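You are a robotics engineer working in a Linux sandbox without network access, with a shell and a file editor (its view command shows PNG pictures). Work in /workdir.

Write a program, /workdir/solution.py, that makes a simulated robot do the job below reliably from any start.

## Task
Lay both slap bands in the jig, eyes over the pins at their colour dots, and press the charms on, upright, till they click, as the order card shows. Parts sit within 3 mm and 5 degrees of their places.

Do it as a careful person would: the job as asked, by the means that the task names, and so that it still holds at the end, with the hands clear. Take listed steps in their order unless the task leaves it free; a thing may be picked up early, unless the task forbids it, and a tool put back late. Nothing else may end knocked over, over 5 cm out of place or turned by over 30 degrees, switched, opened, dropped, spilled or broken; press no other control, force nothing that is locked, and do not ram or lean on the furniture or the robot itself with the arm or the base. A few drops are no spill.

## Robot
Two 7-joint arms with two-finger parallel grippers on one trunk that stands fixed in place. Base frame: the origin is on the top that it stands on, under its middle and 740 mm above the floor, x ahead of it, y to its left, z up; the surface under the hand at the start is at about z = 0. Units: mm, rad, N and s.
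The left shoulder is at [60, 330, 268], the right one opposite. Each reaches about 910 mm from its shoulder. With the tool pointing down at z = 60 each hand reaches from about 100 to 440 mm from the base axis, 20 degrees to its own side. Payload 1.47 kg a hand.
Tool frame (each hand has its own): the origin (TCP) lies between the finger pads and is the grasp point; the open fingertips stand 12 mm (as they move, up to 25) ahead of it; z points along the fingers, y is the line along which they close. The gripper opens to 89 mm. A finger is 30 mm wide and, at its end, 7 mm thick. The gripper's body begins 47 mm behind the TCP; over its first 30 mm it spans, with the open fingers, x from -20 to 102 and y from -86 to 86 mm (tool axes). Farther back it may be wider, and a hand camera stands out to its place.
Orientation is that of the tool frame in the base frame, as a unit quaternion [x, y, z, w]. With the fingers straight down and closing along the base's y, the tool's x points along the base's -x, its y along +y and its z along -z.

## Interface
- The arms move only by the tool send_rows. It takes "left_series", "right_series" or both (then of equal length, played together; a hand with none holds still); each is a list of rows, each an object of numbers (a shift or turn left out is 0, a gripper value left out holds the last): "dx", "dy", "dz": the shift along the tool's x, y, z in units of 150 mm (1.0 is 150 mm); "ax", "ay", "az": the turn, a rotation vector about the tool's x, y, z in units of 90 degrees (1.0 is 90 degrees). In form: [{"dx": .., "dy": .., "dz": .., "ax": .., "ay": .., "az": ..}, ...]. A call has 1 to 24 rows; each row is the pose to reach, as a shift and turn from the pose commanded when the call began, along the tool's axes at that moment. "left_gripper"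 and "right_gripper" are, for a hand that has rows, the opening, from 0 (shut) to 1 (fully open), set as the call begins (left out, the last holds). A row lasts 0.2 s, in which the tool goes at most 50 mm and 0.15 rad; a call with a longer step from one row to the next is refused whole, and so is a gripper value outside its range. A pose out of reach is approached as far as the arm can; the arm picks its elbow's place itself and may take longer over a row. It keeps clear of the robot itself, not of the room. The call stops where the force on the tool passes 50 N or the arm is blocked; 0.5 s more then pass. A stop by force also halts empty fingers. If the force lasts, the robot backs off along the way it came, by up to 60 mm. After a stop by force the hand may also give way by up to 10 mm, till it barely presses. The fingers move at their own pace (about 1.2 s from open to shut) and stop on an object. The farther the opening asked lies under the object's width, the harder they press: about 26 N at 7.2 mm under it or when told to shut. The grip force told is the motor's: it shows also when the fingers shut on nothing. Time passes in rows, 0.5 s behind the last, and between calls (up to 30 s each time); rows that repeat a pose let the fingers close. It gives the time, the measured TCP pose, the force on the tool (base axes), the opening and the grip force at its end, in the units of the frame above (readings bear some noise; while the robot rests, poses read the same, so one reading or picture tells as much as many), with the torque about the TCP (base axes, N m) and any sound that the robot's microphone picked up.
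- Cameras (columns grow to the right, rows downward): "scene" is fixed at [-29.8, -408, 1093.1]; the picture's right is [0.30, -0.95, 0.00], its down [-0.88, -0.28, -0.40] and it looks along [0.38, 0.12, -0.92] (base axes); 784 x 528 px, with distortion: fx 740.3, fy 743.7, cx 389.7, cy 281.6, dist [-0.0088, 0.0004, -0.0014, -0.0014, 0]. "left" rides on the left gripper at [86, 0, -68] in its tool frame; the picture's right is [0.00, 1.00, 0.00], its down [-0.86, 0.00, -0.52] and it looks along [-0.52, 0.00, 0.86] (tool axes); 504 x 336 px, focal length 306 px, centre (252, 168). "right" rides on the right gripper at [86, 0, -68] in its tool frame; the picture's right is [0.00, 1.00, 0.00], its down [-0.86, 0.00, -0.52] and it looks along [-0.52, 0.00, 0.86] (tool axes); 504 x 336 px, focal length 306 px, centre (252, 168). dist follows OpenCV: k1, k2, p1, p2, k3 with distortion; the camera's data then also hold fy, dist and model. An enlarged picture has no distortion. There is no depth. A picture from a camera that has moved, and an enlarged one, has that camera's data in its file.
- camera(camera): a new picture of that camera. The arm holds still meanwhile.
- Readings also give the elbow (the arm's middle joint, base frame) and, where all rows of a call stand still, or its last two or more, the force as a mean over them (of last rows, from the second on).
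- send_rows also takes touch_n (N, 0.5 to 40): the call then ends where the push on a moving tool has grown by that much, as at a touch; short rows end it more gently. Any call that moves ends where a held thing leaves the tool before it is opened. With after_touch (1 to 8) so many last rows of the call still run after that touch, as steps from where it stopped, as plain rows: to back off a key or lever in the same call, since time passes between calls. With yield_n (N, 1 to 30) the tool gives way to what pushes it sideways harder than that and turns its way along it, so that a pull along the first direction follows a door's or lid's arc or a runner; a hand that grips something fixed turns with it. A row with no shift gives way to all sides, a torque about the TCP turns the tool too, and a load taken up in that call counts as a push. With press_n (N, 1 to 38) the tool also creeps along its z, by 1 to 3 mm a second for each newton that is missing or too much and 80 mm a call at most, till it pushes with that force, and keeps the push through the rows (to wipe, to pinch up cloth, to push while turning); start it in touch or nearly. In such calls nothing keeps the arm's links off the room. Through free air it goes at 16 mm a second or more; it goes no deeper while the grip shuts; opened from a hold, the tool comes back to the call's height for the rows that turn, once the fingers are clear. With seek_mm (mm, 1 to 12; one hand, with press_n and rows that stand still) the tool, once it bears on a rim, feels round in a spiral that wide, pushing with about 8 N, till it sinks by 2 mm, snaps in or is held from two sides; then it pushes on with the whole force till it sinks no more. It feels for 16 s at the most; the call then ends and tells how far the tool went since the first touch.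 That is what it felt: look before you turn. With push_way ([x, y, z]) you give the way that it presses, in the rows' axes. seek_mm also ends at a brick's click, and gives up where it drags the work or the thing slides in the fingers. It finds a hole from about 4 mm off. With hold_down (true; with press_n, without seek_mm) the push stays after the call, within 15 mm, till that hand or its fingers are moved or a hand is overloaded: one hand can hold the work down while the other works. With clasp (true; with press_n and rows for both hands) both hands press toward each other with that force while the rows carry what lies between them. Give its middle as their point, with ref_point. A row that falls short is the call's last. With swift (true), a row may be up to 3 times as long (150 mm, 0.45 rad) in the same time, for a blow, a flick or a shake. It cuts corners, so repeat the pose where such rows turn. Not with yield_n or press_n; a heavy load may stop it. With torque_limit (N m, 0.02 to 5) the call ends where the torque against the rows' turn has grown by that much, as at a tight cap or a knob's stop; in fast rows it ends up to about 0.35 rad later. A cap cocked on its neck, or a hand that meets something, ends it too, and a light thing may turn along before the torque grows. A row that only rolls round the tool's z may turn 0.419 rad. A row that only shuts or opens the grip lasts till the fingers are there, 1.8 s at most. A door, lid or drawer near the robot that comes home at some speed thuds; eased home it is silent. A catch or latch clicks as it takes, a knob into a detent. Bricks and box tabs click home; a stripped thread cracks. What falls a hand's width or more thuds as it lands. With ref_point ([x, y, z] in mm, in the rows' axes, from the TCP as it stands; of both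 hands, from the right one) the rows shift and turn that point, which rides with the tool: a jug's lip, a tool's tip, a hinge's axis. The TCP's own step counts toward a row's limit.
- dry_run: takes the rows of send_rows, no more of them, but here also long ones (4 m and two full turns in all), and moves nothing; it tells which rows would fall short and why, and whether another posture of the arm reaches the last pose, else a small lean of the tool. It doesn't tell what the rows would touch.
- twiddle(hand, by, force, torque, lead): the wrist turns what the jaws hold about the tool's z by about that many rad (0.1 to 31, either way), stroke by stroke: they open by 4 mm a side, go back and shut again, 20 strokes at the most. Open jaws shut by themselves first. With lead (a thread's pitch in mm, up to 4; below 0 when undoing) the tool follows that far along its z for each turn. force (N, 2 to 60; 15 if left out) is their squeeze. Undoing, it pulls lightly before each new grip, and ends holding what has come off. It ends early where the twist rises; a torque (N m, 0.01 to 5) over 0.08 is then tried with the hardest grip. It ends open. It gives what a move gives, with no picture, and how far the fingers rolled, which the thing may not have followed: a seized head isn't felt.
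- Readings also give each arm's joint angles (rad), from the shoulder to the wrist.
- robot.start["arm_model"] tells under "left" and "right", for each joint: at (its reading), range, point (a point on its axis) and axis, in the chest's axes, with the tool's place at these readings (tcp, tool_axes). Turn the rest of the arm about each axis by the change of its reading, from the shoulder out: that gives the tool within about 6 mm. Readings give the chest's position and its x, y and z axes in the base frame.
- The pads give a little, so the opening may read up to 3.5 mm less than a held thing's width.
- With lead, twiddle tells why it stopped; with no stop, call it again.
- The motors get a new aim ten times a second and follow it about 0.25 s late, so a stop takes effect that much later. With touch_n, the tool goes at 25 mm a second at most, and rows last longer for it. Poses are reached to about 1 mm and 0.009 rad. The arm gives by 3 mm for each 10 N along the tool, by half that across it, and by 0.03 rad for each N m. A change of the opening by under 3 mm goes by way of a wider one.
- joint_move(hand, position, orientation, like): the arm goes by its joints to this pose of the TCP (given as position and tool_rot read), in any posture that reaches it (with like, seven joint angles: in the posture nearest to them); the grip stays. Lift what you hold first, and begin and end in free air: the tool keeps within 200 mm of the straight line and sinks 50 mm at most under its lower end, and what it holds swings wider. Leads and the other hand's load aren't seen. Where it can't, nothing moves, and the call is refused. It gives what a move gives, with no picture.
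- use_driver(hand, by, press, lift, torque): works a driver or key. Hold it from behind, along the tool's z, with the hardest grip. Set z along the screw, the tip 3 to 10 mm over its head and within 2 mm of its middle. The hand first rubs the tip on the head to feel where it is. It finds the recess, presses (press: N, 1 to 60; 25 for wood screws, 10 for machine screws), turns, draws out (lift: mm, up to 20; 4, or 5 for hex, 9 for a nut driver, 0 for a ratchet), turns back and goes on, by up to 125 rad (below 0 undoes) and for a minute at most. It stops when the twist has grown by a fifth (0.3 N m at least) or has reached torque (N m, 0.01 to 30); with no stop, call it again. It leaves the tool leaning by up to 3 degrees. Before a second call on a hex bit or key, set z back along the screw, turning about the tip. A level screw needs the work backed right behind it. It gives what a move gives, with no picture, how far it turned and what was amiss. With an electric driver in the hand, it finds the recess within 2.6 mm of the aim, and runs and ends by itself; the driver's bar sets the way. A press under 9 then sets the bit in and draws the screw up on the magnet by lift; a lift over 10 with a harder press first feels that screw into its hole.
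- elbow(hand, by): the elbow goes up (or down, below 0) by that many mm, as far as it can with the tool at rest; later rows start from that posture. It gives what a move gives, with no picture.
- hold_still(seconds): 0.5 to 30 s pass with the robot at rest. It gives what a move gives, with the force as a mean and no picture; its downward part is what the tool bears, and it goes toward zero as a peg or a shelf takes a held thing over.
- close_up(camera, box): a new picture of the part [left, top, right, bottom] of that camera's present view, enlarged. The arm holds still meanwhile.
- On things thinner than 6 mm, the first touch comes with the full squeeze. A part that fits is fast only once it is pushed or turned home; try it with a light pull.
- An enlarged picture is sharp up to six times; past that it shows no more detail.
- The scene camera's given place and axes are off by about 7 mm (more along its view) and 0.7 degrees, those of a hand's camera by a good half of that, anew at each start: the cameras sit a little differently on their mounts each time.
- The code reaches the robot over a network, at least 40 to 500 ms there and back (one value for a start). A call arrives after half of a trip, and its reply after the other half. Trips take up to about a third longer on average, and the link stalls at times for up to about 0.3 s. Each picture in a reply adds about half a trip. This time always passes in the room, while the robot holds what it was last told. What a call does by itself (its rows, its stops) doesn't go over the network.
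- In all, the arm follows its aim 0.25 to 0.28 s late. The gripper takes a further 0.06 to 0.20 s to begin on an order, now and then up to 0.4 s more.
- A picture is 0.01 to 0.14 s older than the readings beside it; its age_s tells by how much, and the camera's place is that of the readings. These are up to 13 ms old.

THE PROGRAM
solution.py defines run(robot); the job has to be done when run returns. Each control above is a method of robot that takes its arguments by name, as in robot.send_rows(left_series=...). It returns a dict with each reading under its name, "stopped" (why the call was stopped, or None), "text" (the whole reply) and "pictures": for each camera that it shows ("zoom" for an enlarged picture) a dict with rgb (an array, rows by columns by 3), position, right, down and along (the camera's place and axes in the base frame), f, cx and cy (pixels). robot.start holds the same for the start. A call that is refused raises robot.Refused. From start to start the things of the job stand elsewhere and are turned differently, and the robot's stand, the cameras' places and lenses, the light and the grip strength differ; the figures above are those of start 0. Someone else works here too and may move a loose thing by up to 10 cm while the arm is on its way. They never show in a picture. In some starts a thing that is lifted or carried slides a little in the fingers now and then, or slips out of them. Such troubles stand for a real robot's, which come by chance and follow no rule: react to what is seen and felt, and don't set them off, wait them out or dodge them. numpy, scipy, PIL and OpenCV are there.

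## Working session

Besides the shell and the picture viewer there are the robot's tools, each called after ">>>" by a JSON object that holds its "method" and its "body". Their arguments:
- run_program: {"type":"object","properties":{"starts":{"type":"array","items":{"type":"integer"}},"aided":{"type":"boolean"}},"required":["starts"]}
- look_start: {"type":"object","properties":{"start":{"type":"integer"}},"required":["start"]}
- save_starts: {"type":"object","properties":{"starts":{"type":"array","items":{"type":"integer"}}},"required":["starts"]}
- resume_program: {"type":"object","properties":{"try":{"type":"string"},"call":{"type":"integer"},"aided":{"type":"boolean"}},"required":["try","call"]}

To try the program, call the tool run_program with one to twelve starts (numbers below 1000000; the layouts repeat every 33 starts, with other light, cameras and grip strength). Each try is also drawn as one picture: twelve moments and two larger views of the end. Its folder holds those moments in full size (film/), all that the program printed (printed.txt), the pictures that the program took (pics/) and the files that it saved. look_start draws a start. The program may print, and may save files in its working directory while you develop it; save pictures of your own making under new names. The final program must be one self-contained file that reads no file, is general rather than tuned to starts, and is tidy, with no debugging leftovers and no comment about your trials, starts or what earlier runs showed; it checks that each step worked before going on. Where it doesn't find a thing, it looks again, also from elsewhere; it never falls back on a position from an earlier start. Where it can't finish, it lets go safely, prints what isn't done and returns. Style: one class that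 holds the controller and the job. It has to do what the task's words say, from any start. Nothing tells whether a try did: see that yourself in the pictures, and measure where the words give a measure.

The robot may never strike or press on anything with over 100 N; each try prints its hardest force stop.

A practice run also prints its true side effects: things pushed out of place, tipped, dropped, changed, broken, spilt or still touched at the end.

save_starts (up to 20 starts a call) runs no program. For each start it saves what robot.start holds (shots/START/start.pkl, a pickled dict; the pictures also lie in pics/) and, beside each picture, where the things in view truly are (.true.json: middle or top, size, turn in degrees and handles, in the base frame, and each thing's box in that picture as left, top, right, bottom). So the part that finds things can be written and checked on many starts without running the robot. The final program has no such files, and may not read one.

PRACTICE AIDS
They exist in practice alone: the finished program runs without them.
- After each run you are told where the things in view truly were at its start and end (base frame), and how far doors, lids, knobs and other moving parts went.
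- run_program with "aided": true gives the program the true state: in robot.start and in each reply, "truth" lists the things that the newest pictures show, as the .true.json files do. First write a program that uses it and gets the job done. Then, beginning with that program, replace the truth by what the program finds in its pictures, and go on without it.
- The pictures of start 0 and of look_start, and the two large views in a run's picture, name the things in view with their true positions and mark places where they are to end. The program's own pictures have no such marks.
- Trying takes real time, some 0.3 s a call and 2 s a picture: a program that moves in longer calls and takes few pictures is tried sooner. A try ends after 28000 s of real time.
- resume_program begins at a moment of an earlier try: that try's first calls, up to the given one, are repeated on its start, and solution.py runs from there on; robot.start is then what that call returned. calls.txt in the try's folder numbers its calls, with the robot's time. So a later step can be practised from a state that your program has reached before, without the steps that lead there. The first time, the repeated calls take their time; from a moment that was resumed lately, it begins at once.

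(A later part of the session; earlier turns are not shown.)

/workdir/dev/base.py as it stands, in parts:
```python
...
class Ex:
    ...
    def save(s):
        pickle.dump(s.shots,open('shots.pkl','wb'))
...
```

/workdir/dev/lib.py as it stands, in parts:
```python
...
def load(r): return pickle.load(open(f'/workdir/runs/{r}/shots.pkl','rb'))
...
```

>>> {"method": "run_program", "body": {"starts": [276,277,278,279,280,281,282,283,284,285,286,287], "aided": false}}

```text
start 276: the program ran to its end; ended at 744 s after 615 calls; force stops 0; side effects: none; picture: runs/038_start276/film.png
truly, at the start (base frame, mm): band jig middle [303.0, -250.0, 14.0], turned -90.0 degrees; slap band middle [180.0, 30.0, 18.0], turned -108.0 degrees; slap band middle [141.0, -526.0, 18.0], turned -116.0 degrees; heart charm middle [478.0, -561.0, 5.0], turned 149.0 degrees; letter m charm middle [453.0, 161.0, 12.0], turned 26.0 degrees; letter a charm middle [523.0, -525.0, 5.0], turned 95.0 degrees; letter m charm middle [490.0, 126.0, 12.0], turned -80.0 degrees; letter a charm middle [297.0, -615.0, 12.0], turned -159.0 degrees; letter n charm middle [468.0, -115.0, 5.0], turned -20.0 degrees; heart charm middle [366.0, -520.0, 12.0], turned -60.0 degrees; star charm middle [370.0, 54.0, 9.0], turned 90.0 degrees; letter b charm middle [196.0, -719.0, 5.0], turned -116.0 degrees; letter r charm middle [484.0, 44.0, 12.0], turned -88.0 degrees; letter a charm middle [309.0, -568.0, 12.0], turned -72.0 degrees; letter v charm middle [386.0, 137.0, 9.0], turned 89.0 degrees; letter o charm middle [239.0, -540.0, 5.0], turned -53.0 degrees
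truly, at the end (base frame, mm): band jig middle [303.0, -250.0, 14.0], turned -90.0 degrees; slap band middle [339.0, -249.0, 22.0], turned -90.0 degrees; slap band middle [267.0, -249.0, 22.0], turned -90.0 degrees; heart charm middle [339.0, -341.0, 28.0], turned -90.0 degrees; letter m charm middle [339.0, -257.0, 28.0], turned -90.0 degrees; letter a charm middle [339.0, -229.0, 28.0], turned -90.0 degrees; letter m charm middle [339.0, -201.0, 28.0], turned -90.0 degrees; letter a charm middle [267.0, -257.0, 28.0], turned -90.0 degrees; letter n charm middle [339.0, -313.0, 28.0], turned -90.0 degrees; heart charm middle [339.0, -173.0, 28.0], turned -91.0 degrees; star charm middle [267.0, -173.0, 28.0], turned -18.0 degrees; letter b charm middle [267.0, -201.0, 28.0], turned -90.0 degrees; letter r charm middle [267.0, -229.0, 28.0], turned -89.0 degrees; letter a charm middle [339.0, -285.0, 28.0], turned -89.0 degrees; letter v charm middle [267.0, -285.0, 28.0], turned -90.0 degrees; letter o charm middle [267.0, -313.0, 28.0], turned -92.0 degrees
Both bands are laid and all charms are on.

start 277: the program ran to its end; ended at 1037 s after 768 calls; force stops 0; side effects: none; picture: runs/038_start277/film.png
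truly, at the start (base frame, mm): band jig middle [289.0, 278.0, 14.0], turned 173.0 degrees; slap band middle [153.0, 518.0, 18.0], turned -81.0 degrees; slap band middle [110.0, 2.0, 18.0], turned -74.0 degrees; heart charm middle [406.0, -197.0, 10.0], turned 48.0 degrees; letter m charm middle [483.0, 743.0, 5.0], turned 173.0 degrees; letter a charm middle [476.0, -92.0, 5.0], turned -149.0 degrees; letter m charm middle [493.0, 521.0, 5.0], turned -30.0 degrees; letter n charm middle [454.0, 464.0, 5.0], turned -63.0 degrees; heart charm middle [400.0, -21.0, 12.0], turned 90.0 degrees; star charm middle [349.0, 546.0, 12.0], turned 86.0 degrees; letter r charm middle [445.0, 508.0, 5.0], turned 159.0 degrees; letter a charm middle [316.0, -75.0, 12.0], turned -67.0 degrees; letter v charm middle [291.0, 733.0, 5.0], turned 144.0 degrees; letter o charm middle [349.0, -28.0, 12.0], turned 145.0 degrees; star charm middle [312.0, 489.0, 12.0], turned -105.0 degrees; bead dish middle [308.0, 816.0, 20.0], turned -90.0 degrees
truly, at the end (base frame, mm): band jig middle [289.0, 278.0, 14.0], turned 173.0 degrees; slap band middle [285.0, 243.0, 22.0], turned 173.0 degrees; slap band middle [294.0, 314.0, 22.0], turned 173.0 degrees; heart charm middle [361.0, 234.0, 28.0], turned 174.0 degrees; letter m charm middle [333.0, 237.0, 28.0], turned 174.0 degrees; letter a charm middle [305.0, 241.0, 28.0], turned 175.0 degrees; letter m charm middle [278.0, 244.0, 28.0], turned 173.0 degrees; letter a charm middle [286.0, 315.0, 28.0], turned 175.0 degrees; letter n charm middle [222.0, 250.0, 28.0], turned -7.0 degrees; heart charm middle [194.0, 253.0, 28.0], turned 174.0 degrees; star charm middle [369.0, 306.0, 28.0], turned 29.0 degrees; letter b charm middle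 [341.0, 309.0, 28.0], turned 173.0 degrees; letter r charm middle [314.0, 312.0, 28.0], turned 174.0 degrees; letter a charm middle [250.0, 247.0, 28.0], turned 173.0 degrees; letter v charm middle [258.0, 318.0, 28.0], turned 172.0 degrees; letter o charm middle [230.0, 322.0, 28.0], turned 172.0 degrees
Setback: the thing is not in the fingers
Setback: the thing slipped out of the fingers
Both bands are laid and all charms are on.

start 278: the program ran to its end; ended at 993 s after 628 calls; force stops 0; side effects: none; picture: runs/038_start278/film.png
truly, at the start (base frame, mm): band jig middle [274.0, -243.0, 14.0], turned -171.0 degrees; slap band middle [147.0, -16.0, 18.0], turned -84.0 degrees; slap band middle [119.0, -529.0, 18.0], turned -62.0 degrees; heart charm middle [460.0, -584.0, 5.0], turned -40.0 degrees; letter m charm middle [559.0, 125.0, 5.0], turned 95.0 degrees; letter a charm middle [383.0, -601.0, 12.0], turned -159.0 degrees; letter m charm middle [379.0, 220.0, 12.0], turned -160.0 degrees; letter a charm middle [312.0, -587.0, 12.0], turned -78.0 degrees; letter n charm middle [373.0, -80.0, 5.0], turned -112.0 degrees; heart charm middle [473.0, -539.0, 5.0], turned -77.0 degrees; star charm middle [346.0, 128.0, 12.0], turned -32.0 degrees; letter b charm middle [362.0, -714.0, 5.0], turned -42.0 degrees; letter r charm middle [481.0, 72.0, 5.0], turned -91.0 degrees; letter a charm middle [317.0, -537.0, 12.0], turned -74.0 degrees; letter v charm middle [321.0, 169.0, 12.0], turned 66.0 degrees; letter o charm middle [325.0, -465.0, 12.0], turned 120.0 degrees
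truly, at the end (base frame, mm): band jig middle [274.0, -243.0, 14.0], turned -171.0 degrees; slap band middle [280.0, -279.0, 22.0], turned -171.0 degrees; slap band middle [269.0, -207.0, 22.0], turned -171.0 degrees; heart charm middle [355.0, -267.0, 28.0], turned -171.0 degrees; letter m charm middle [272.0, -280.0, 28.0], turned -171.0 degrees; letter a charm middle [261.0, -208.0, 28.0], turned -172.0 degrees; letter m charm middle [328.0, -271.0, 28.0], turned -171.0 degrees; letter a charm middle [300.0, -276.0, 28.0], turned -172.0 degrees; letter n charm middle [217.0, -289.0, 28.0], turned -171.0 degrees; star charm middle [344.0, -195.0, 28.0], turned -27.0 degrees; letter b charm middle [316.0, -199.0, 28.0], turned -171.0 degrees; letter r charm middle [288.0, -204.0, 28.0], turned -171.0 degrees; letter a charm middle [245.0, -284.0, 28.0], turned -172.0 degrees; letter v charm middle [233.0, -212.0, 28.0], turned -170.0 degrees; letter o charm middle [205.0, -217.0, 28.0], turned -170.0 degrees; star charm middle [178.0, -221.0, 28.0], turned -171.0 degrees
Setback: the thing is not in the fingers
Both bands are laid and all charms are on.

start 279: the program ran to its end; ended at 692 s after 606 calls; force stops 0; side effects: none; picture: runs/038_start279/film.png
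truly, at the start (base frame, mm): band jig middle [302.0, 220.0, 14.0], turned -163.0 degrees; slap band middle [213.0, 502.0, 18.0], turned -95.0 degrees; slap band middle [168.0, -48.0, 18.0], turned -113.0 degrees; heart charm middle [506.0, -226.0, 5.0], turned 159.0 degrees; letter m charm middle [304.0, 662.0, 5.0], turned 175.0 degrees; letter a charm middle [440.0, -79.0, 5.0], turned -144.0 degrees; letter m charm middle [407.0, 533.0, 12.0], turned -2.0 degrees; letter a charm middle [345.0, -102.0, 12.0], turned -61.0 degrees; letter n charm middle [475.0, 376.0, 5.0], turned 28.0 degrees; heart charm middle [377.0, 8.0, 12.0], turned -45.0 degrees; star charm middle [325.0, 500.0, 12.0], turned -59.0 degrees; letter b charm middle [259.0, -276.0, 5.0], turned 40.0 degrees; letter r charm middle [479.0, 477.0, 5.0], turned 115.0 degrees; letter a charm middle [334.0, -53.0, 12.0], turned -57.0 degrees; letter v charm middle [289.0, 569.0, 9.0], turned 118.0 degrees; letter o charm middle [284.0, -34.0, 5.0], turned 134.0 degrees
truly, at the end (base frame, mm): band jig middle [302.0, 220.0, 14.0], turned -164.0 degrees; slap band middle [312.0, 186.0, 22.0], turned -164.0 degrees; slap band middle [292.0, 255.0, 22.0], turned -163.0 degrees; heart charm middle [224.0, 160.0, 28.0], turned -163.0 degrees; letter m charm middle [359.0, 200.0, 28.0], turned -163.0 degrees; letter a charm middle [285.0, 253.0, 28.0], turned -163.0 degrees; letter m charm middle [305.0, 184.0, 28.0], turned -164.0 degrees; letter a charm middle [278.0, 176.0, 28.0], turned -163.0 degrees; letter n charm middle [251.0, 168.0, 28.0], turned 17.0 degrees; heart charm middle [385.0, 208.0, 28.0], turned -164.0 degrees; star charm middle [365.0, 277.0, 28.0], turned -91.0 degrees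; letter b charm middle [338.0, 269.0, 28.0], turned -163.0 degrees; letter r charm middle [311.0, 261.0, 28.0], turned -163.0 degrees; letter a charm middle [332.0, 192.0, 28.0], turned -163.0 degrees; letter v charm middle [258.0, 245.0, 28.0], turned -163.0 degrees; letter o charm middle [231.0, 237.0, 28.0], turned -163.0 degrees
Both bands are laid and all charms are on.

start 280: the program ran to its end; ended at 762 s after 653 calls; force stops 0; side effects: none; picture: runs/038_start280/film.png
truly, at the start (base frame, mm): band jig middle [283.0, 221.0, 14.0], turned 7.0 degrees; slap band middle [222.0, 488.0, 18.0], turned -93.0 degrees; slap band middle [195.0, -53.0, 18.0], turned -90.0 degrees; heart charm middle [489.0, -222.0, 5.0], turned -105.0 degrees; letter m charm middle [470.0, 630.0, 5.0], turned 98.0 degrees; letter a charm middle [466.0, -63.0, 5.0], turned 106.0 degrees; letter m charm middle [509.0, 530.0, 5.0], turned 149.0 degrees; letter a charm middle [290.0, -119.0, 9.0], turned 5.0 degrees; letter n charm middle [408.0, 453.0, 12.0], turned 71.0 degrees; heart charm middle [514.0, 0.0, 5.0], turned 172.0 degrees; star charm middle [315.0, 563.0, 12.0], turned -55.0 degrees; letter b charm middle [273.0, -277.0, 5.0], turned 106.0 degrees; letter r charm middle [370.0, 568.0, 12.0], turned -40.0 degrees; letter a charm middle [325.0, -50.0, 12.0], turned -68.0 degrees; letter v charm middle [281.0, 573.0, 10.0], turned -132.0 degrees; letter o charm middle [290.0, 5.0, 9.0], turned 120.0 degrees
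truly, at the end (base frame, mm): band jig middle [283.0, 221.0, 14.0], turned 7.0 degrees; slap band middle [279.0, 257.0, 22.0], turned 7.0 degrees; slap band middle [288.0, 186.0, 22.0], turned 7.0 degrees; heart charm middle [370.0, 268.0, 28.0], turned 9.0 degrees; letter m charm middle [287.0, 258.0, 28.0], turned 7.0 degrees; letter a charm middle [296.0, 187.0, 28.0], turned 7.0 degrees; letter m charm middle [232.0, 251.0, 28.0], turned 8.0 degrees; letter a charm middle [315.0, 261.0, 28.0], turned 7.0 degrees; letter n charm middle [343.0, 265.0, 28.0], turned 6.0 degrees; heart charm middle [204.0, 247.0, 28.0], turned 8.0 degrees; star charm middle [213.0, 176.0, 28.0], turned -65.0 degrees; letter b charm middle [240.0, 180.0, 28.0], turned 6.0 degrees; letter r charm middle [268.0, 183.0, 28.0], turned 8.0 degrees; letter a charm middle [259.0, 254.0, 28.0], turned 8.0 degrees; letter v charm middle [324.0, 190.0, 28.0], turned 7.0 degrees; letter o charm middle [352.0, 194.0, 28.0], turned 7.0 degrees
Both bands are laid and all charms are on.

start 281: the program ran to its end; ended at 738 s after 605 calls; force stops 0; side effects: none; picture: runs/038_start281/film.png
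truly, at the start (base frame, mm): band jig middle [329.0, 234.0, 14.0], turned 1.0 degrees; slap band middle [115.0, 508.0, 18.0], turned -75.0 degrees; slap band middle [124.0, -22.0, 18.0], turned -83.0 degrees; heart charm middle [496.0, -212.0, 5.0], turned -158.0 degrees; letter m charm middle [491.0, 658.0, 5.0], turned 43.0 degrees; letter a charm middle [379.0, -166.0, 12.0], turned -140.0 degrees; letter m charm middle [459.0, 586.0, 5.0], turned 107.0 degrees; letter a charm middle [235.0, -109.0, 5.0], turned -67.0 degrees; letter n charm middle [455.0, 494.0, 5.0], turned -30.0 degrees; heart charm middle [434.0, 14.0, 5.0], turned -5.0 degrees; star charm middle [301.0, 518.0, 12.0], turned -59.0 degrees; letter b charm middle [468.0, -100.0, 5.0], turned -132.0 degrees; letter r charm middle [401.0, 621.0, 9.0], turned 171.0 degrees; letter a charm middle [301.0, -80.0, 12.0], turned 56.0 degrees; letter v charm middle [221.0, 640.0, 5.0], turned -150.0 degrees; letter o charm middle [309.0, 7.0, 12.0], turned -86.0 degrees
truly, at the end (base frame, mm): band jig middle [329.0, 234.0, 14.0], turned 1.0 degrees; slap band middle [328.0, 271.0, 22.0], turned 1.0 degrees; slap band middle [329.0, 198.0, 22.0], turned 1.0 degrees; heart charm middle [420.0, 272.0, 28.0], turned 1.0 degrees; letter m charm middle [336.0, 271.0, 28.0], turned 1.0 degrees; letter a charm middle [364.0, 271.0, 28.0], turned 0.0 degrees; letter m charm middle [280.0, 270.0, 28.0], turned 1.0 degrees; letter a charm middle [308.0, 270.0, 28.0], turned 1.0 degrees; letter n charm middle [392.0, 272.0, 28.0], turned -179.0 degrees; heart charm middle [252.0, 269.0, 28.0], turned 2.0 degrees; star charm middle [421.0, 200.0, 28.0], turned -71.0 degrees; letter b charm middle [281.0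, 197.0, 28.0], turned 1.0 degrees; letter r charm middle [309.0, 197.0, 28.0], turned 1.0 degrees; letter a charm middle [337.0, 198.0, 28.0], turned 2.0 degrees; letter v charm middle [365.0, 199.0, 28.0], turned 1.0 degrees; letter o charm middle [393.0, 199.0, 28.0], turned 2.0 degrees
Setback: the thing is not in the fingers
Both bands are laid and all charms are on.

start 282: the program ran to its end; ended at 909 s after 826 calls; force stops 0; side effects: none; picture: runs/038_start282/film.png
truly, at the start (base frame, mm): band jig middle [328.0, -240.0, 14.0], turned 11.0 degrees; slap band middle [143.0, 51.0, 18.0], turned -98.0 degrees; slap band middle [106.0, -501.0, 18.0], turned -58.0 degrees; heart charm middle [415.0, -736.0, 5.0], turned -99.0 degrees; letter m charm middle [373.0, 218.0, 5.0], turned -38.0 degrees; letter a charm middle [518.0, -512.0, 5.0], turned -134.0 degrees; letter m charm middle [446.0, 161.0, 5.0], turned -39.0 degrees; letter a charm middle [319.0, -601.0, 12.0], turned -71.0 degrees; letter n charm middle [485.0, -73.0, 5.0], turned -141.0 degrees; heart charm middle [312.0, -385.0, 5.0], turned 178.0 degrees; star charm middle [319.0, 15.0, 12.0], turned 30.0 degrees; letter b charm middle [243.0, -705.0, 5.0], turned -56.0 degrees; letter r charm middle [476.0, 41.0, 5.0], turned -3.0 degrees; letter a charm middle [348.0, -506.0, 12.0], turned -124.0 degrees; letter v charm middle [298.0, 133.0, 12.0], turned 66.0 degrees; letter o charm middle [288.0, -478.0, 12.0], turned 178.0 degrees
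truly, at the end (base frame, mm): band jig middle [328.0, -240.0, 14.0], turned 11.0 degrees; slap band middle [321.0, -205.0, 22.0], turned 11.0 degrees; slap band middle [335.0, -275.0, 22.0], turned 11.0 degrees; heart charm middle [411.0, -188.0, 28.0], turned 10.0 degrees; letter m charm middle [274.0, -213.0, 28.0], turned 11.0 degrees; letter a charm middle [356.0, -198.0, 28.0], turned 11.0 degrees; letter m charm middle [329.0, -203.0, 28.0], turned 11.0 degrees; letter a charm middle [343.0, -273.0, 28.0], turned 11.0 degrees; letter n charm middle [384.0, -193.0, 28.0], turned -170.0 degrees; heart charm middle [246.0, -218.0, 28.0], turned 11.0 degrees; star charm middle [426.0, -258.0, 28.0], turned 11.0 degrees; letter b charm middle [288.0, -284.0, 28.0], turned 11.0 degrees; letter r charm middle [315.0, -279.0, 28.0], turned 9.0 degrees; letter a charm middle [301.0, -208.0, 28.0], turned 10.0 degrees; letter v charm middle [371.0, -268.0, 28.0], turned 12.0 degrees; letter o charm middle [398.0, -263.0, 28.0], turned 10.0 degrees
Setback: the thing slipped out of the fingers
Setback: the thing slipped out of the fingers
Setback: the thing is not in the fingers
Setback: the thing slipped out of the fingers
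Setback: no way to the next pose
Setback: no way to the next pose
Both bands are laid and all charms are on.

start 283: the program ran to its end; ended at 678 s after 611 calls; force stops 0; side effects: none; picture: runs/038_start283/film.png
truly, at the start (base frame, mm): band jig middle [307.0, -114.0, 14.0], turned -178.0 degrees; slap band middle [236.0, 296.0, 18.0], turned -85.0 degrees; slap band middle [200.0, -369.0, 18.0], turned -101.0 degrees; heart charm middle [525.0, -443.0, 5.0], turned 136.0 degrees; letter m charm middle [420.0, 426.0, 5.0], turned -152.0 degrees; letter a charm middle [366.0, -422.0, 12.0], turned 6.0 degrees; letter m charm middle [441.0, 329.0, 5.0], turned -23.0 degrees; letter a charm middle [291.0, -423.0, 12.0], turned 50.0 degrees; letter n charm middle [335.0, 28.0, 5.0], turned -39.0 degrees; heart charm middle [395.0, -313.0, 12.0], turned -69.0 degrees; star charm middle [329.0, 239.0, 12.0], turned -44.0 degrees; letter b charm middle [391.0, -554.0, 5.0], turned 93.0 degrees; letter r charm middle [523.0, 244.0, 5.0], turned 5.0 degrees; letter a charm middle [331.0, -351.0, 12.0], turned -81.0 degrees; letter v charm middle [296.0, 323.0, 12.0], turned 174.0 degrees; letter o charm middle [343.0, -300.0, 12.0], turned -58.0 degrees
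truly, at the end (base frame, mm): band jig middle [307.0, -114.0, 14.0], turned -178.0 degrees; slap band middle [308.0, -150.0, 22.0], turned -178.0 degrees; slap band middle [305.0, -79.0, 22.0], turned -178.0 degrees; heart charm middle [216.0, -153.0, 28.0], turned -179.0 degrees; letter m charm middle [356.0, -149.0, 28.0], turned -178.0 degrees; letter a charm middle [328.0, -150.0, 28.0], turned -177.0 degrees; letter m charm middle [300.0, -151.0, 28.0], turned -178.0 degrees; letter a charm middle [272.0, -152.0, 28.0], turned -176.0 degrees; letter n charm middle [244.0, -152.0, 28.0], turned 2.0 degrees; heart charm middle [384.0, -148.0, 28.0], turned -178.0 degrees; star charm middle [213.0, -81.0, 28.0], turned -34.0 degrees; letter b charm middle [353.0, -77.0, 28.0], turned -178.0 degrees; letter r charm middle [325.0, -78.0, 28.0], turned -177.0 degrees; letter a charm middle [297.0, -79.0, 28.0], turned -177.0 degrees; letter v charm middle [269.0, -80.0, 28.0], turned -179.0 degrees; letter o charm middle [241.0, -80.0, 28.0], turned 1.0 degrees
Both bands are laid and all charms are on.

start 284: the program ran to its end; ended at 803 s after 610 calls; force stops 0; side effects: none; picture: runs/038_start284/film.png
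truly, at the start (base frame, mm): band jig middle [278.0, -119.0, 14.0], turned 168.0 degrees; slap band middle [133.0, 149.0, 18.0], turned -91.0 degrees; slap band middle [175.0, -436.0, 18.0], turned -85.0 degrees; heart charm middle [551.0, -568.0, 5.0], turned -19.0 degrees; letter m charm middle [261.0, 324.0, 5.0], turned 56.0 degrees; letter a charm middle [443.0, -517.0, 5.0], turned -164.0 degrees; letter m charm middle [540.0, 220.0, 5.0], turned 22.0 degrees; letter a charm middle [317.0, -419.0, 12.0], turned -73.0 degrees; letter n charm middle [385.0, 38.0, 12.0], turned 40.0 degrees; heart charm middle [435.0, -386.0, 5.0], turned -11.0 degrees; star charm middle [312.0, 135.0, 12.0], turned -62.0 degrees; letter b charm middle [390.0, -608.0, 5.0], turned -60.0 degrees; letter r charm middle [491.0, 31.0, 5.0], turned 123.0 degrees; letter a charm middle [317.0, -369.0, 12.0], turned -70.0 degrees; letter v charm middle [316.0, 187.0, 12.0], turned -68.0 degrees; letter o charm middle [330.0, -303.0, 12.0], turned -90.0 degrees
truly, at the end (base frame, mm): band jig middle [278.0, -119.0, 14.0], turned 168.0 degrees; slap band middle [271.0, -155.0, 22.0], turned 168.0 degrees; slap band middle [286.0, -84.0, 22.0], turned 168.0 degrees; heart charm middle [181.0, -135.0, 28.0], turned 167.0 degrees; letter m charm middle [263.0, -153.0, 28.0], turned 168.0 degrees; letter a charm middle [236.0, -147.0, 28.0], turned 168.0 degrees; letter m charm middle [318.0, -165.0, 28.0], turned 168.0 degrees; letter a charm middle [279.0, -82.0, 28.0], turned 169.0 degrees; letter n charm middle [208.0, -141.0, 28.0], turned -14.0 degrees; heart charm middle [345.0, -171.0, 28.0], turned 167.0 degrees; star charm middle [197.0, -64.0, 28.0], turned -120.0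 degrees; letter b charm middle [333.0, -94.0, 28.0], turned 168.0 degrees; letter r charm middle [306.0, -88.0, 28.0], turned 167.0 degrees; letter a charm middle [290.0, -159.0, 28.0], turned 167.0 degrees; letter v charm middle [251.0, -76.0, 28.0], turned 167.0 degrees; letter o charm middle [224.0, -70.0, 28.0], turned -14.0 degrees
Setback: the charm has turned in the fingers
Both bands are laid and all charms are on.

start 285: the program ran to its end; ended at 660 s after 580 calls; force stops 0; side effects: none; picture: runs/038_start285/film.png
truly, at the start (base frame, mm): band jig middle [331.0, -163.0, 14.0], turned 39.0 degrees; slap band middle [144.0, 153.0, 18.0], turned -91.0 degrees; slap band middle [231.0, -452.0, 18.0], turned -89.0 degrees; heart charm middle [513.0, -599.0, 5.0], turned -35.0 degrees; letter m charm middle [516.0, 134.0, 5.0], turned -59.0 degrees; letter a charm middle [521.0, -492.0, 5.0], turned 91.0 degrees; letter m charm middle [364.0, 243.0, 12.0], turned -131.0 degrees; letter a charm middle [357.0, -565.0, 12.0], turned 171.0 degrees; letter n charm middle [454.0, 48.0, 5.0], turned -112.0 degrees; heart charm middle [460.0, -427.0, 5.0], turned 148.0 degrees; star charm middle [310.0, 191.0, 12.0], turned -59.0 degrees; letter b charm middle [306.0, -602.0, 9.0], turned 149.0 degrees; letter r charm middle [449.0, 150.0, 5.0], turned -176.0 degrees; letter a charm middle [299.0, -464.0, 12.0], turned 130.0 degrees; letter v charm middle [227.0, 97.0, 5.0], turned 4.0 degrees; letter o charm middle [324.0, -391.0, 12.0], turned -96.0 degrees
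truly, at the end (base frame, mm): band jig middle [331.0, -163.0, 14.0], turned 39.0 degrees; slap band middle [309.0, -134.0, 22.0], turned 39.0 degrees; slap band middle [354.0, -192.0, 22.0], turned 39.0 degrees; heart charm middle [380.0, -77.0, 28.0], turned 38.0 degrees; letter m charm middle [315.0, -129.0, 28.0], turned 38.0 degrees; letter a charm middle [293.0, -147.0, 28.0], turned 39.0 degrees; letter m charm middle [271.0, -164.0, 28.0], turned 38.0 degrees; letter a charm middle [337.0, -112.0, 28.0], turned 40.0 degrees; letter n charm middle [359.0, -94.0, 28.0], turned -142.0 degrees; heart charm middle [249.0, -182.0, 28.0], turned 38.0 degrees; star charm middle [426.0, -134.0, 28.0], turned -106.0 degrees; letter b charm middle [316.0, -222.0, 28.0], turned 39.0 degrees; letter r charm middle [338.0, -204.0, 28.0], turned 39.0 degrees; letter a charm middle [360.0, -187.0, 28.0], turned 39.0 degrees; letter v charm middle [382.0, -169.0, 28.0], turned 40.0 degrees; letter o charm middle [404.0, -152.0, 28.0], turned -141.0 degrees
Both bands are laid and all charms are on.

start 286: the program ran to its end; ended at 634 s after 553 calls; force stops 0; side effects: none; picture: runs/038_start286/film.png
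truly, at the start (base frame, mm): band jig middle [276.0, -181.0, 14.0], turned -8.0 degrees; slap band middle [168.0, 70.0, 18.0], turned -79.0 degrees; slap band middle [119.0, -514.0, 18.0], turned -104.0 degrees; heart charm middle [519.0, -559.0, 5.0], turned -102.0 degrees; letter m charm middle [471.0, 193.0, 5.0], turned -163.0 degrees; letter a charm middle [473.0, -578.0, 5.0], turned 167.0 degrees; letter m charm middle [373.0, 125.0, 12.0], turned 70.0 degrees; letter a charm middle [317.0, -640.0, 12.0], turned -72.0 degrees; letter n charm middle [455.0, -70.0, 5.0], turned -137.0 degrees; heart charm middle [308.0, -429.0, 5.0], turned -68.0 degrees; star charm middle [325.0, 50.0, 12.0], turned -59.0 degrees; letter b charm middle [317.0, -691.0, 12.0], turned -129.0 degrees; letter r charm middle [451.0, 101.0, 5.0], turned 25.0 degrees; letter a charm middle [307.0, -567.0, 12.0], turned 151.0 degrees; letter v charm middle [255.0, 86.0, 5.0], turned -178.0 degrees; letter o charm middle [212.0, -434.0, 5.0], turned -26.0 degrees
truly, at the end (base frame, mm): band jig middle [276.0, -181.0, 14.0], turned -8.0 degrees; slap band middle [281.0, -145.0, 22.0], turned -7.0 degrees; slap band middle [271.0, -216.0, 22.0], turned -8.0 degrees; heart charm middle [372.0, -157.0, 28.0], turned -7.0 degrees; letter m charm middle [289.0, -146.0, 28.0], turned -7.0 degrees; letter a charm middle [316.0, -150.0, 28.0], turned -7.0 degrees; letter m charm middle [233.0, -139.0, 28.0], turned -7.0 degrees; letter a charm middle [279.0, -217.0, 28.0], turned -8.0 degrees; letter n charm middle [344.0, -154.0, 28.0], turned 173.0 degrees; heart charm middle [205.0, -136.0, 28.0], turned -8.0 degrees; star charm middle [362.0, -229.0, 28.0], turned -79.0 degrees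; letter b charm middle [224.0, -210.0, 28.0], turned -8.0 degrees; letter r charm middle [251.0, -214.0, 28.0], turned -7.0 degrees; letter a charm middle [261.0, -143.0, 28.0], turned -8.0 degrees; letter v charm middle [307.0, -221.0, 28.0], turned -7.0 degrees; letter o charm middle [335.0, -225.0, 28.0], turned -7.0 degrees
Both bands are laid and all charms are on.

start 287: the program ran to its end; ended at 846 s after 624 calls; force stops 0; side effects: none; picture: runs/038_start287/film.png
truly, at the start (base frame, mm): band jig middle [303.0, -250.0, 14.0], turned -90.0 degrees; slap band middle [102.0, 20.0, 18.0], turned -79.0 degrees; slap band middle [152.0, -519.0, 18.0], turned -122.0 degrees; heart charm middle [367.0, -662.0, 12.0], turned 144.0 degrees; letter m charm middle [522.0, 172.0, 5.0], turned 122.0 degrees; letter a charm middle [408.0, -587.0, 12.0], turned -94.0 degrees; letter m charm middle [378.0, 124.0, 12.0], turned 96.0 degrees; letter a charm middle [282.0, -605.0, 5.0], turned -126.0 degrees; letter n charm middle [438.0, -118.0, 5.0], turned 175.0 degrees; heart charm middle [443.0, -449.0, 5.0], turned -60.0 degrees; star charm middle [310.0, 60.0, 12.0], turned -58.0 degrees; letter b charm middle [240.0, -653.0, 5.0], turned -91.0 degrees; letter r charm middle [447.0, 90.0, 5.0], turned 129.0 degrees; letter a charm middle [341.0, -545.0, 12.0], turned -68.0 degrees; letter v charm middle [310.0, 112.0, 12.0], turned -64.0 degrees; letter o charm middle [314.0, -491.0, 12.0], turned 19.0 degrees
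truly, at the end (base frame, mm): band jig middle [303.0, -250.0, 14.0], turned -90.0 degrees; slap band middle [339.0, -250.0, 22.0], turned -90.0 degrees; slap band middle [267.0, -250.0, 22.0], turned -90.0 degrees; heart charm middle [339.0, -342.0, 28.0], turned -90.0 degrees; letter m charm middle [339.0, -202.0, 28.0], turned -90.0 degrees; letter a charm middle [339.0, -230.0, 28.0], turned -90.0 degrees; letter m charm middle [339.0, -258.0, 28.0], turned -90.0 degrees; letter a charm middle [267.0, -258.0, 28.0], turned -90.0 degrees; letter n charm middle [339.0, -314.0, 28.0], turned 89.0 degrees; heart charm middle [339.0, -174.0, 28.0], turned -90.0 degrees; star charm middle [268.0, -174.0, 28.0], turned -90.0 degrees; letter b charm middle [268.0, -202.0, 28.0], turned -90.0 degrees; letter r charm middle [267.0, -230.0, 28.0], turned -90.0 degrees; letter a charm middle [339.0, -286.0, 28.0], turned -89.0 degrees; letter v charm middle [267.0, -286.0, 28.0], turned -92.0 degrees; letter o charm middle [267.0, -314.0, 28.0], turned 90.0 degrees
Both bands are laid and all charms are on.
```

```bash
cd /workdir; ls runs/038_start277 runs/038_start277/film; ls runs/038_start277/pics | tail -5; python3 -c "
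from PIL import Image
import glob
for f in sorted(glob.glob('runs/038_start277/film/*'))[-4:]+['runs/038_start277/film.png']:
    try: print(f, Image.open(f).size)
    except Exception as e: print(f,e)
"; tail -30 runs/038_start277/calls.txt | cut -c1-160
```

```text
runs/038_start277:
calls.txt
film
film.png
pics
printed.txt
solution.py

runs/038_start277/film:
00_0s.png
01_46s.png
02_87s.png
03_132s.png
04_187s.png
05_265s.png
06_335s.png
07_464s.png
08_641s.png
09_790s.png
10_932s.png
11_1037s.png
818_zoom.png
819_zoom.json
819_zoom.png
820_zoom.json
820_zoom.png
runs/038_start277/film/08_641s.png (640, 400)
runs/038_start277/film/09_790s.png (640, 400)
runs/038_start277/film/10_932s.png (640, 400)
runs/038_start277/film/11_1037s.png (640, 400)
runs/038_start277/film.png (1280, 1000)
739 1008.0 s send_rows
740 1008.2 s close_up
741 1008.5 s dry_run
742 1013.2 s send_rows
743 1014.5 s send_rows
744 1014.8 s close_up
745 1015.1 s close_up
746 1015.5 s close_up
747 1015.9 s close_up
748 1016.4 s close_up
749 1016.9 s close_up
750 1017.3 s close_up
751 1017.7 s close_up
752 1018.1 s dry_run
753 1022.8 s send_rows
754 1024.1 s send_rows
755 1024.3 s close_up
756 1024.6 s dry_run
757 1029.3 s send_rows
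758 1030.6 s send_rows
759 1030.9 s close_up
760 1031.2 s close_up
761 1031.7 s close_up
762 1032.1 s close_up
763 1032.5 s close_up
764 1032.9 s close_up
765 1033.3 s close_up
766 1033.7 s close_up
767 1034.2 s dry_run
768 1037.2 s send_rows
```

View /workdir/runs/038_start282/film.png

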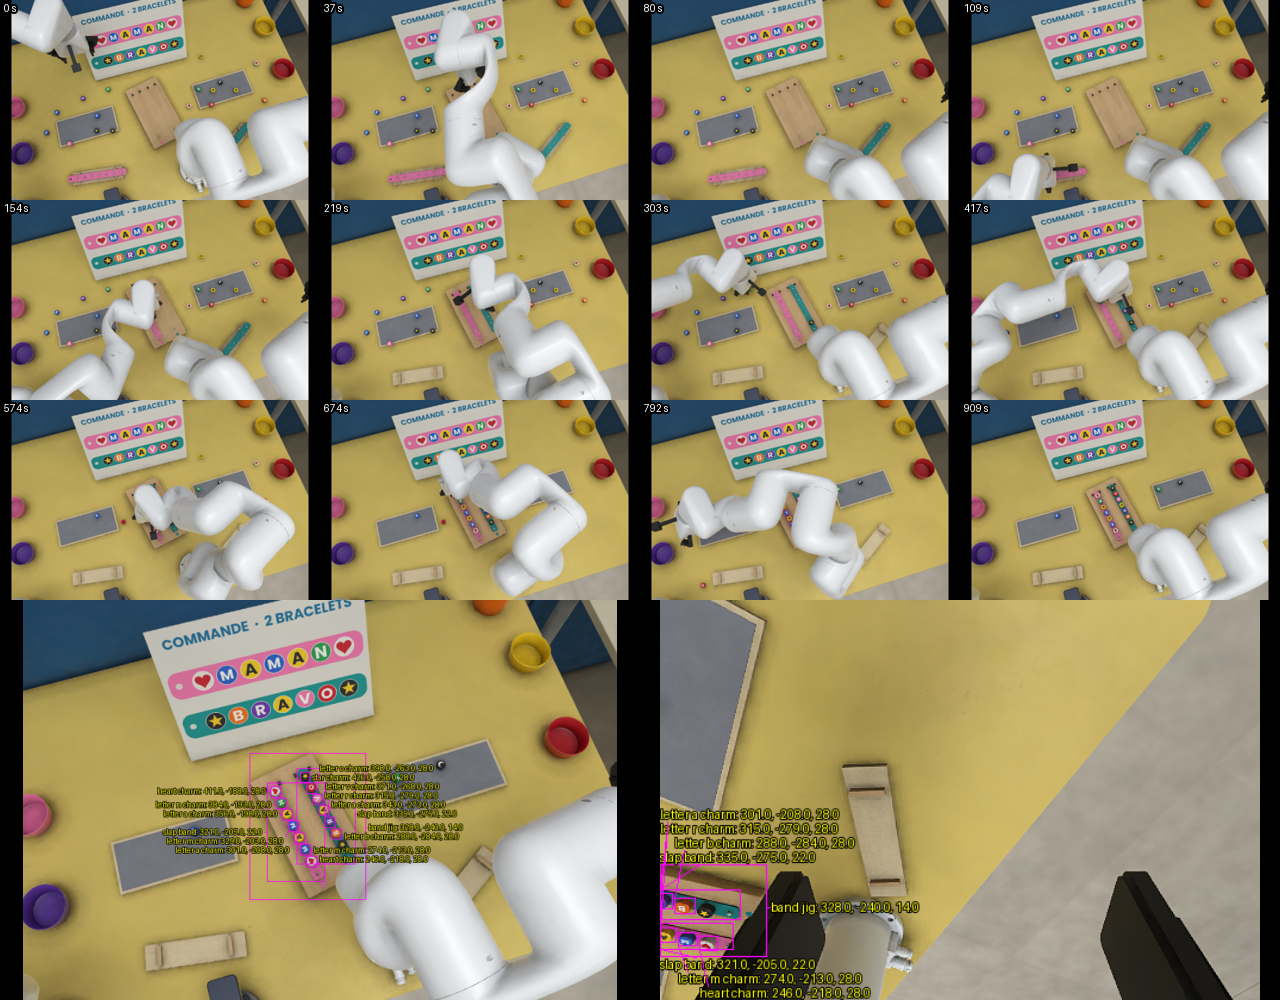

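```bash
cd /workdir; cat > /tmp/endrows.py <<'E'
import sys,glob,json,numpy as np
from PIL import Image, ImageDraw
run=sys.argv[1]
ds=sorted(glob.glob(f'runs/{run}_start*'))
W=96
out=Image.new('RGB',(14*W+50,len(ds)*W),'white');d=ImageDraw.Draw(out)
for r,dd in enumerate(ds):
    fs=sorted(glob.glob(dd+'/pics/*_zoom.json'),key=lambda f:int(f.split('/')[-1].split('_')[0]))
    js=[json.load(open(f)) for f in fs[-30:]]
    key='f' if 'f' in js[0] else [k for k in js[0] if 'foc' in k][0]
    z=[f for f,j in zip(fs[-30:],js) if j[key]>900][-14:]
    d.text((4,r*W+40),dd[-3:],fill='black')
    for c,f in enumerate(z):
        im=Image.open(f[:-5]+'.png');w,h=im.size;s=int(h*0.27)
        out.paste(im.crop((w//2-s,h//2-s,w//2+s,h//2+s)).resize((W,W),Image.LANCZOS),(50+c*W,r*W))
out.save('v/end.png')
E
python3 /tmp/endrows.py 038; cat runs/038_start277/pics/820_zoom.json | head -c 600
```

```text
{"position": [304.0, 402.0, 223.9], "right": [0.9938, -0.1115, -0.0005], "down": [-0.0953, -0.852, 0.5149], "along": [-0.0578, -0.5117, -0.8573], "f": 1222.3, "cx": 784.0, "cy": 320.0, "age_s": 0.035}
```

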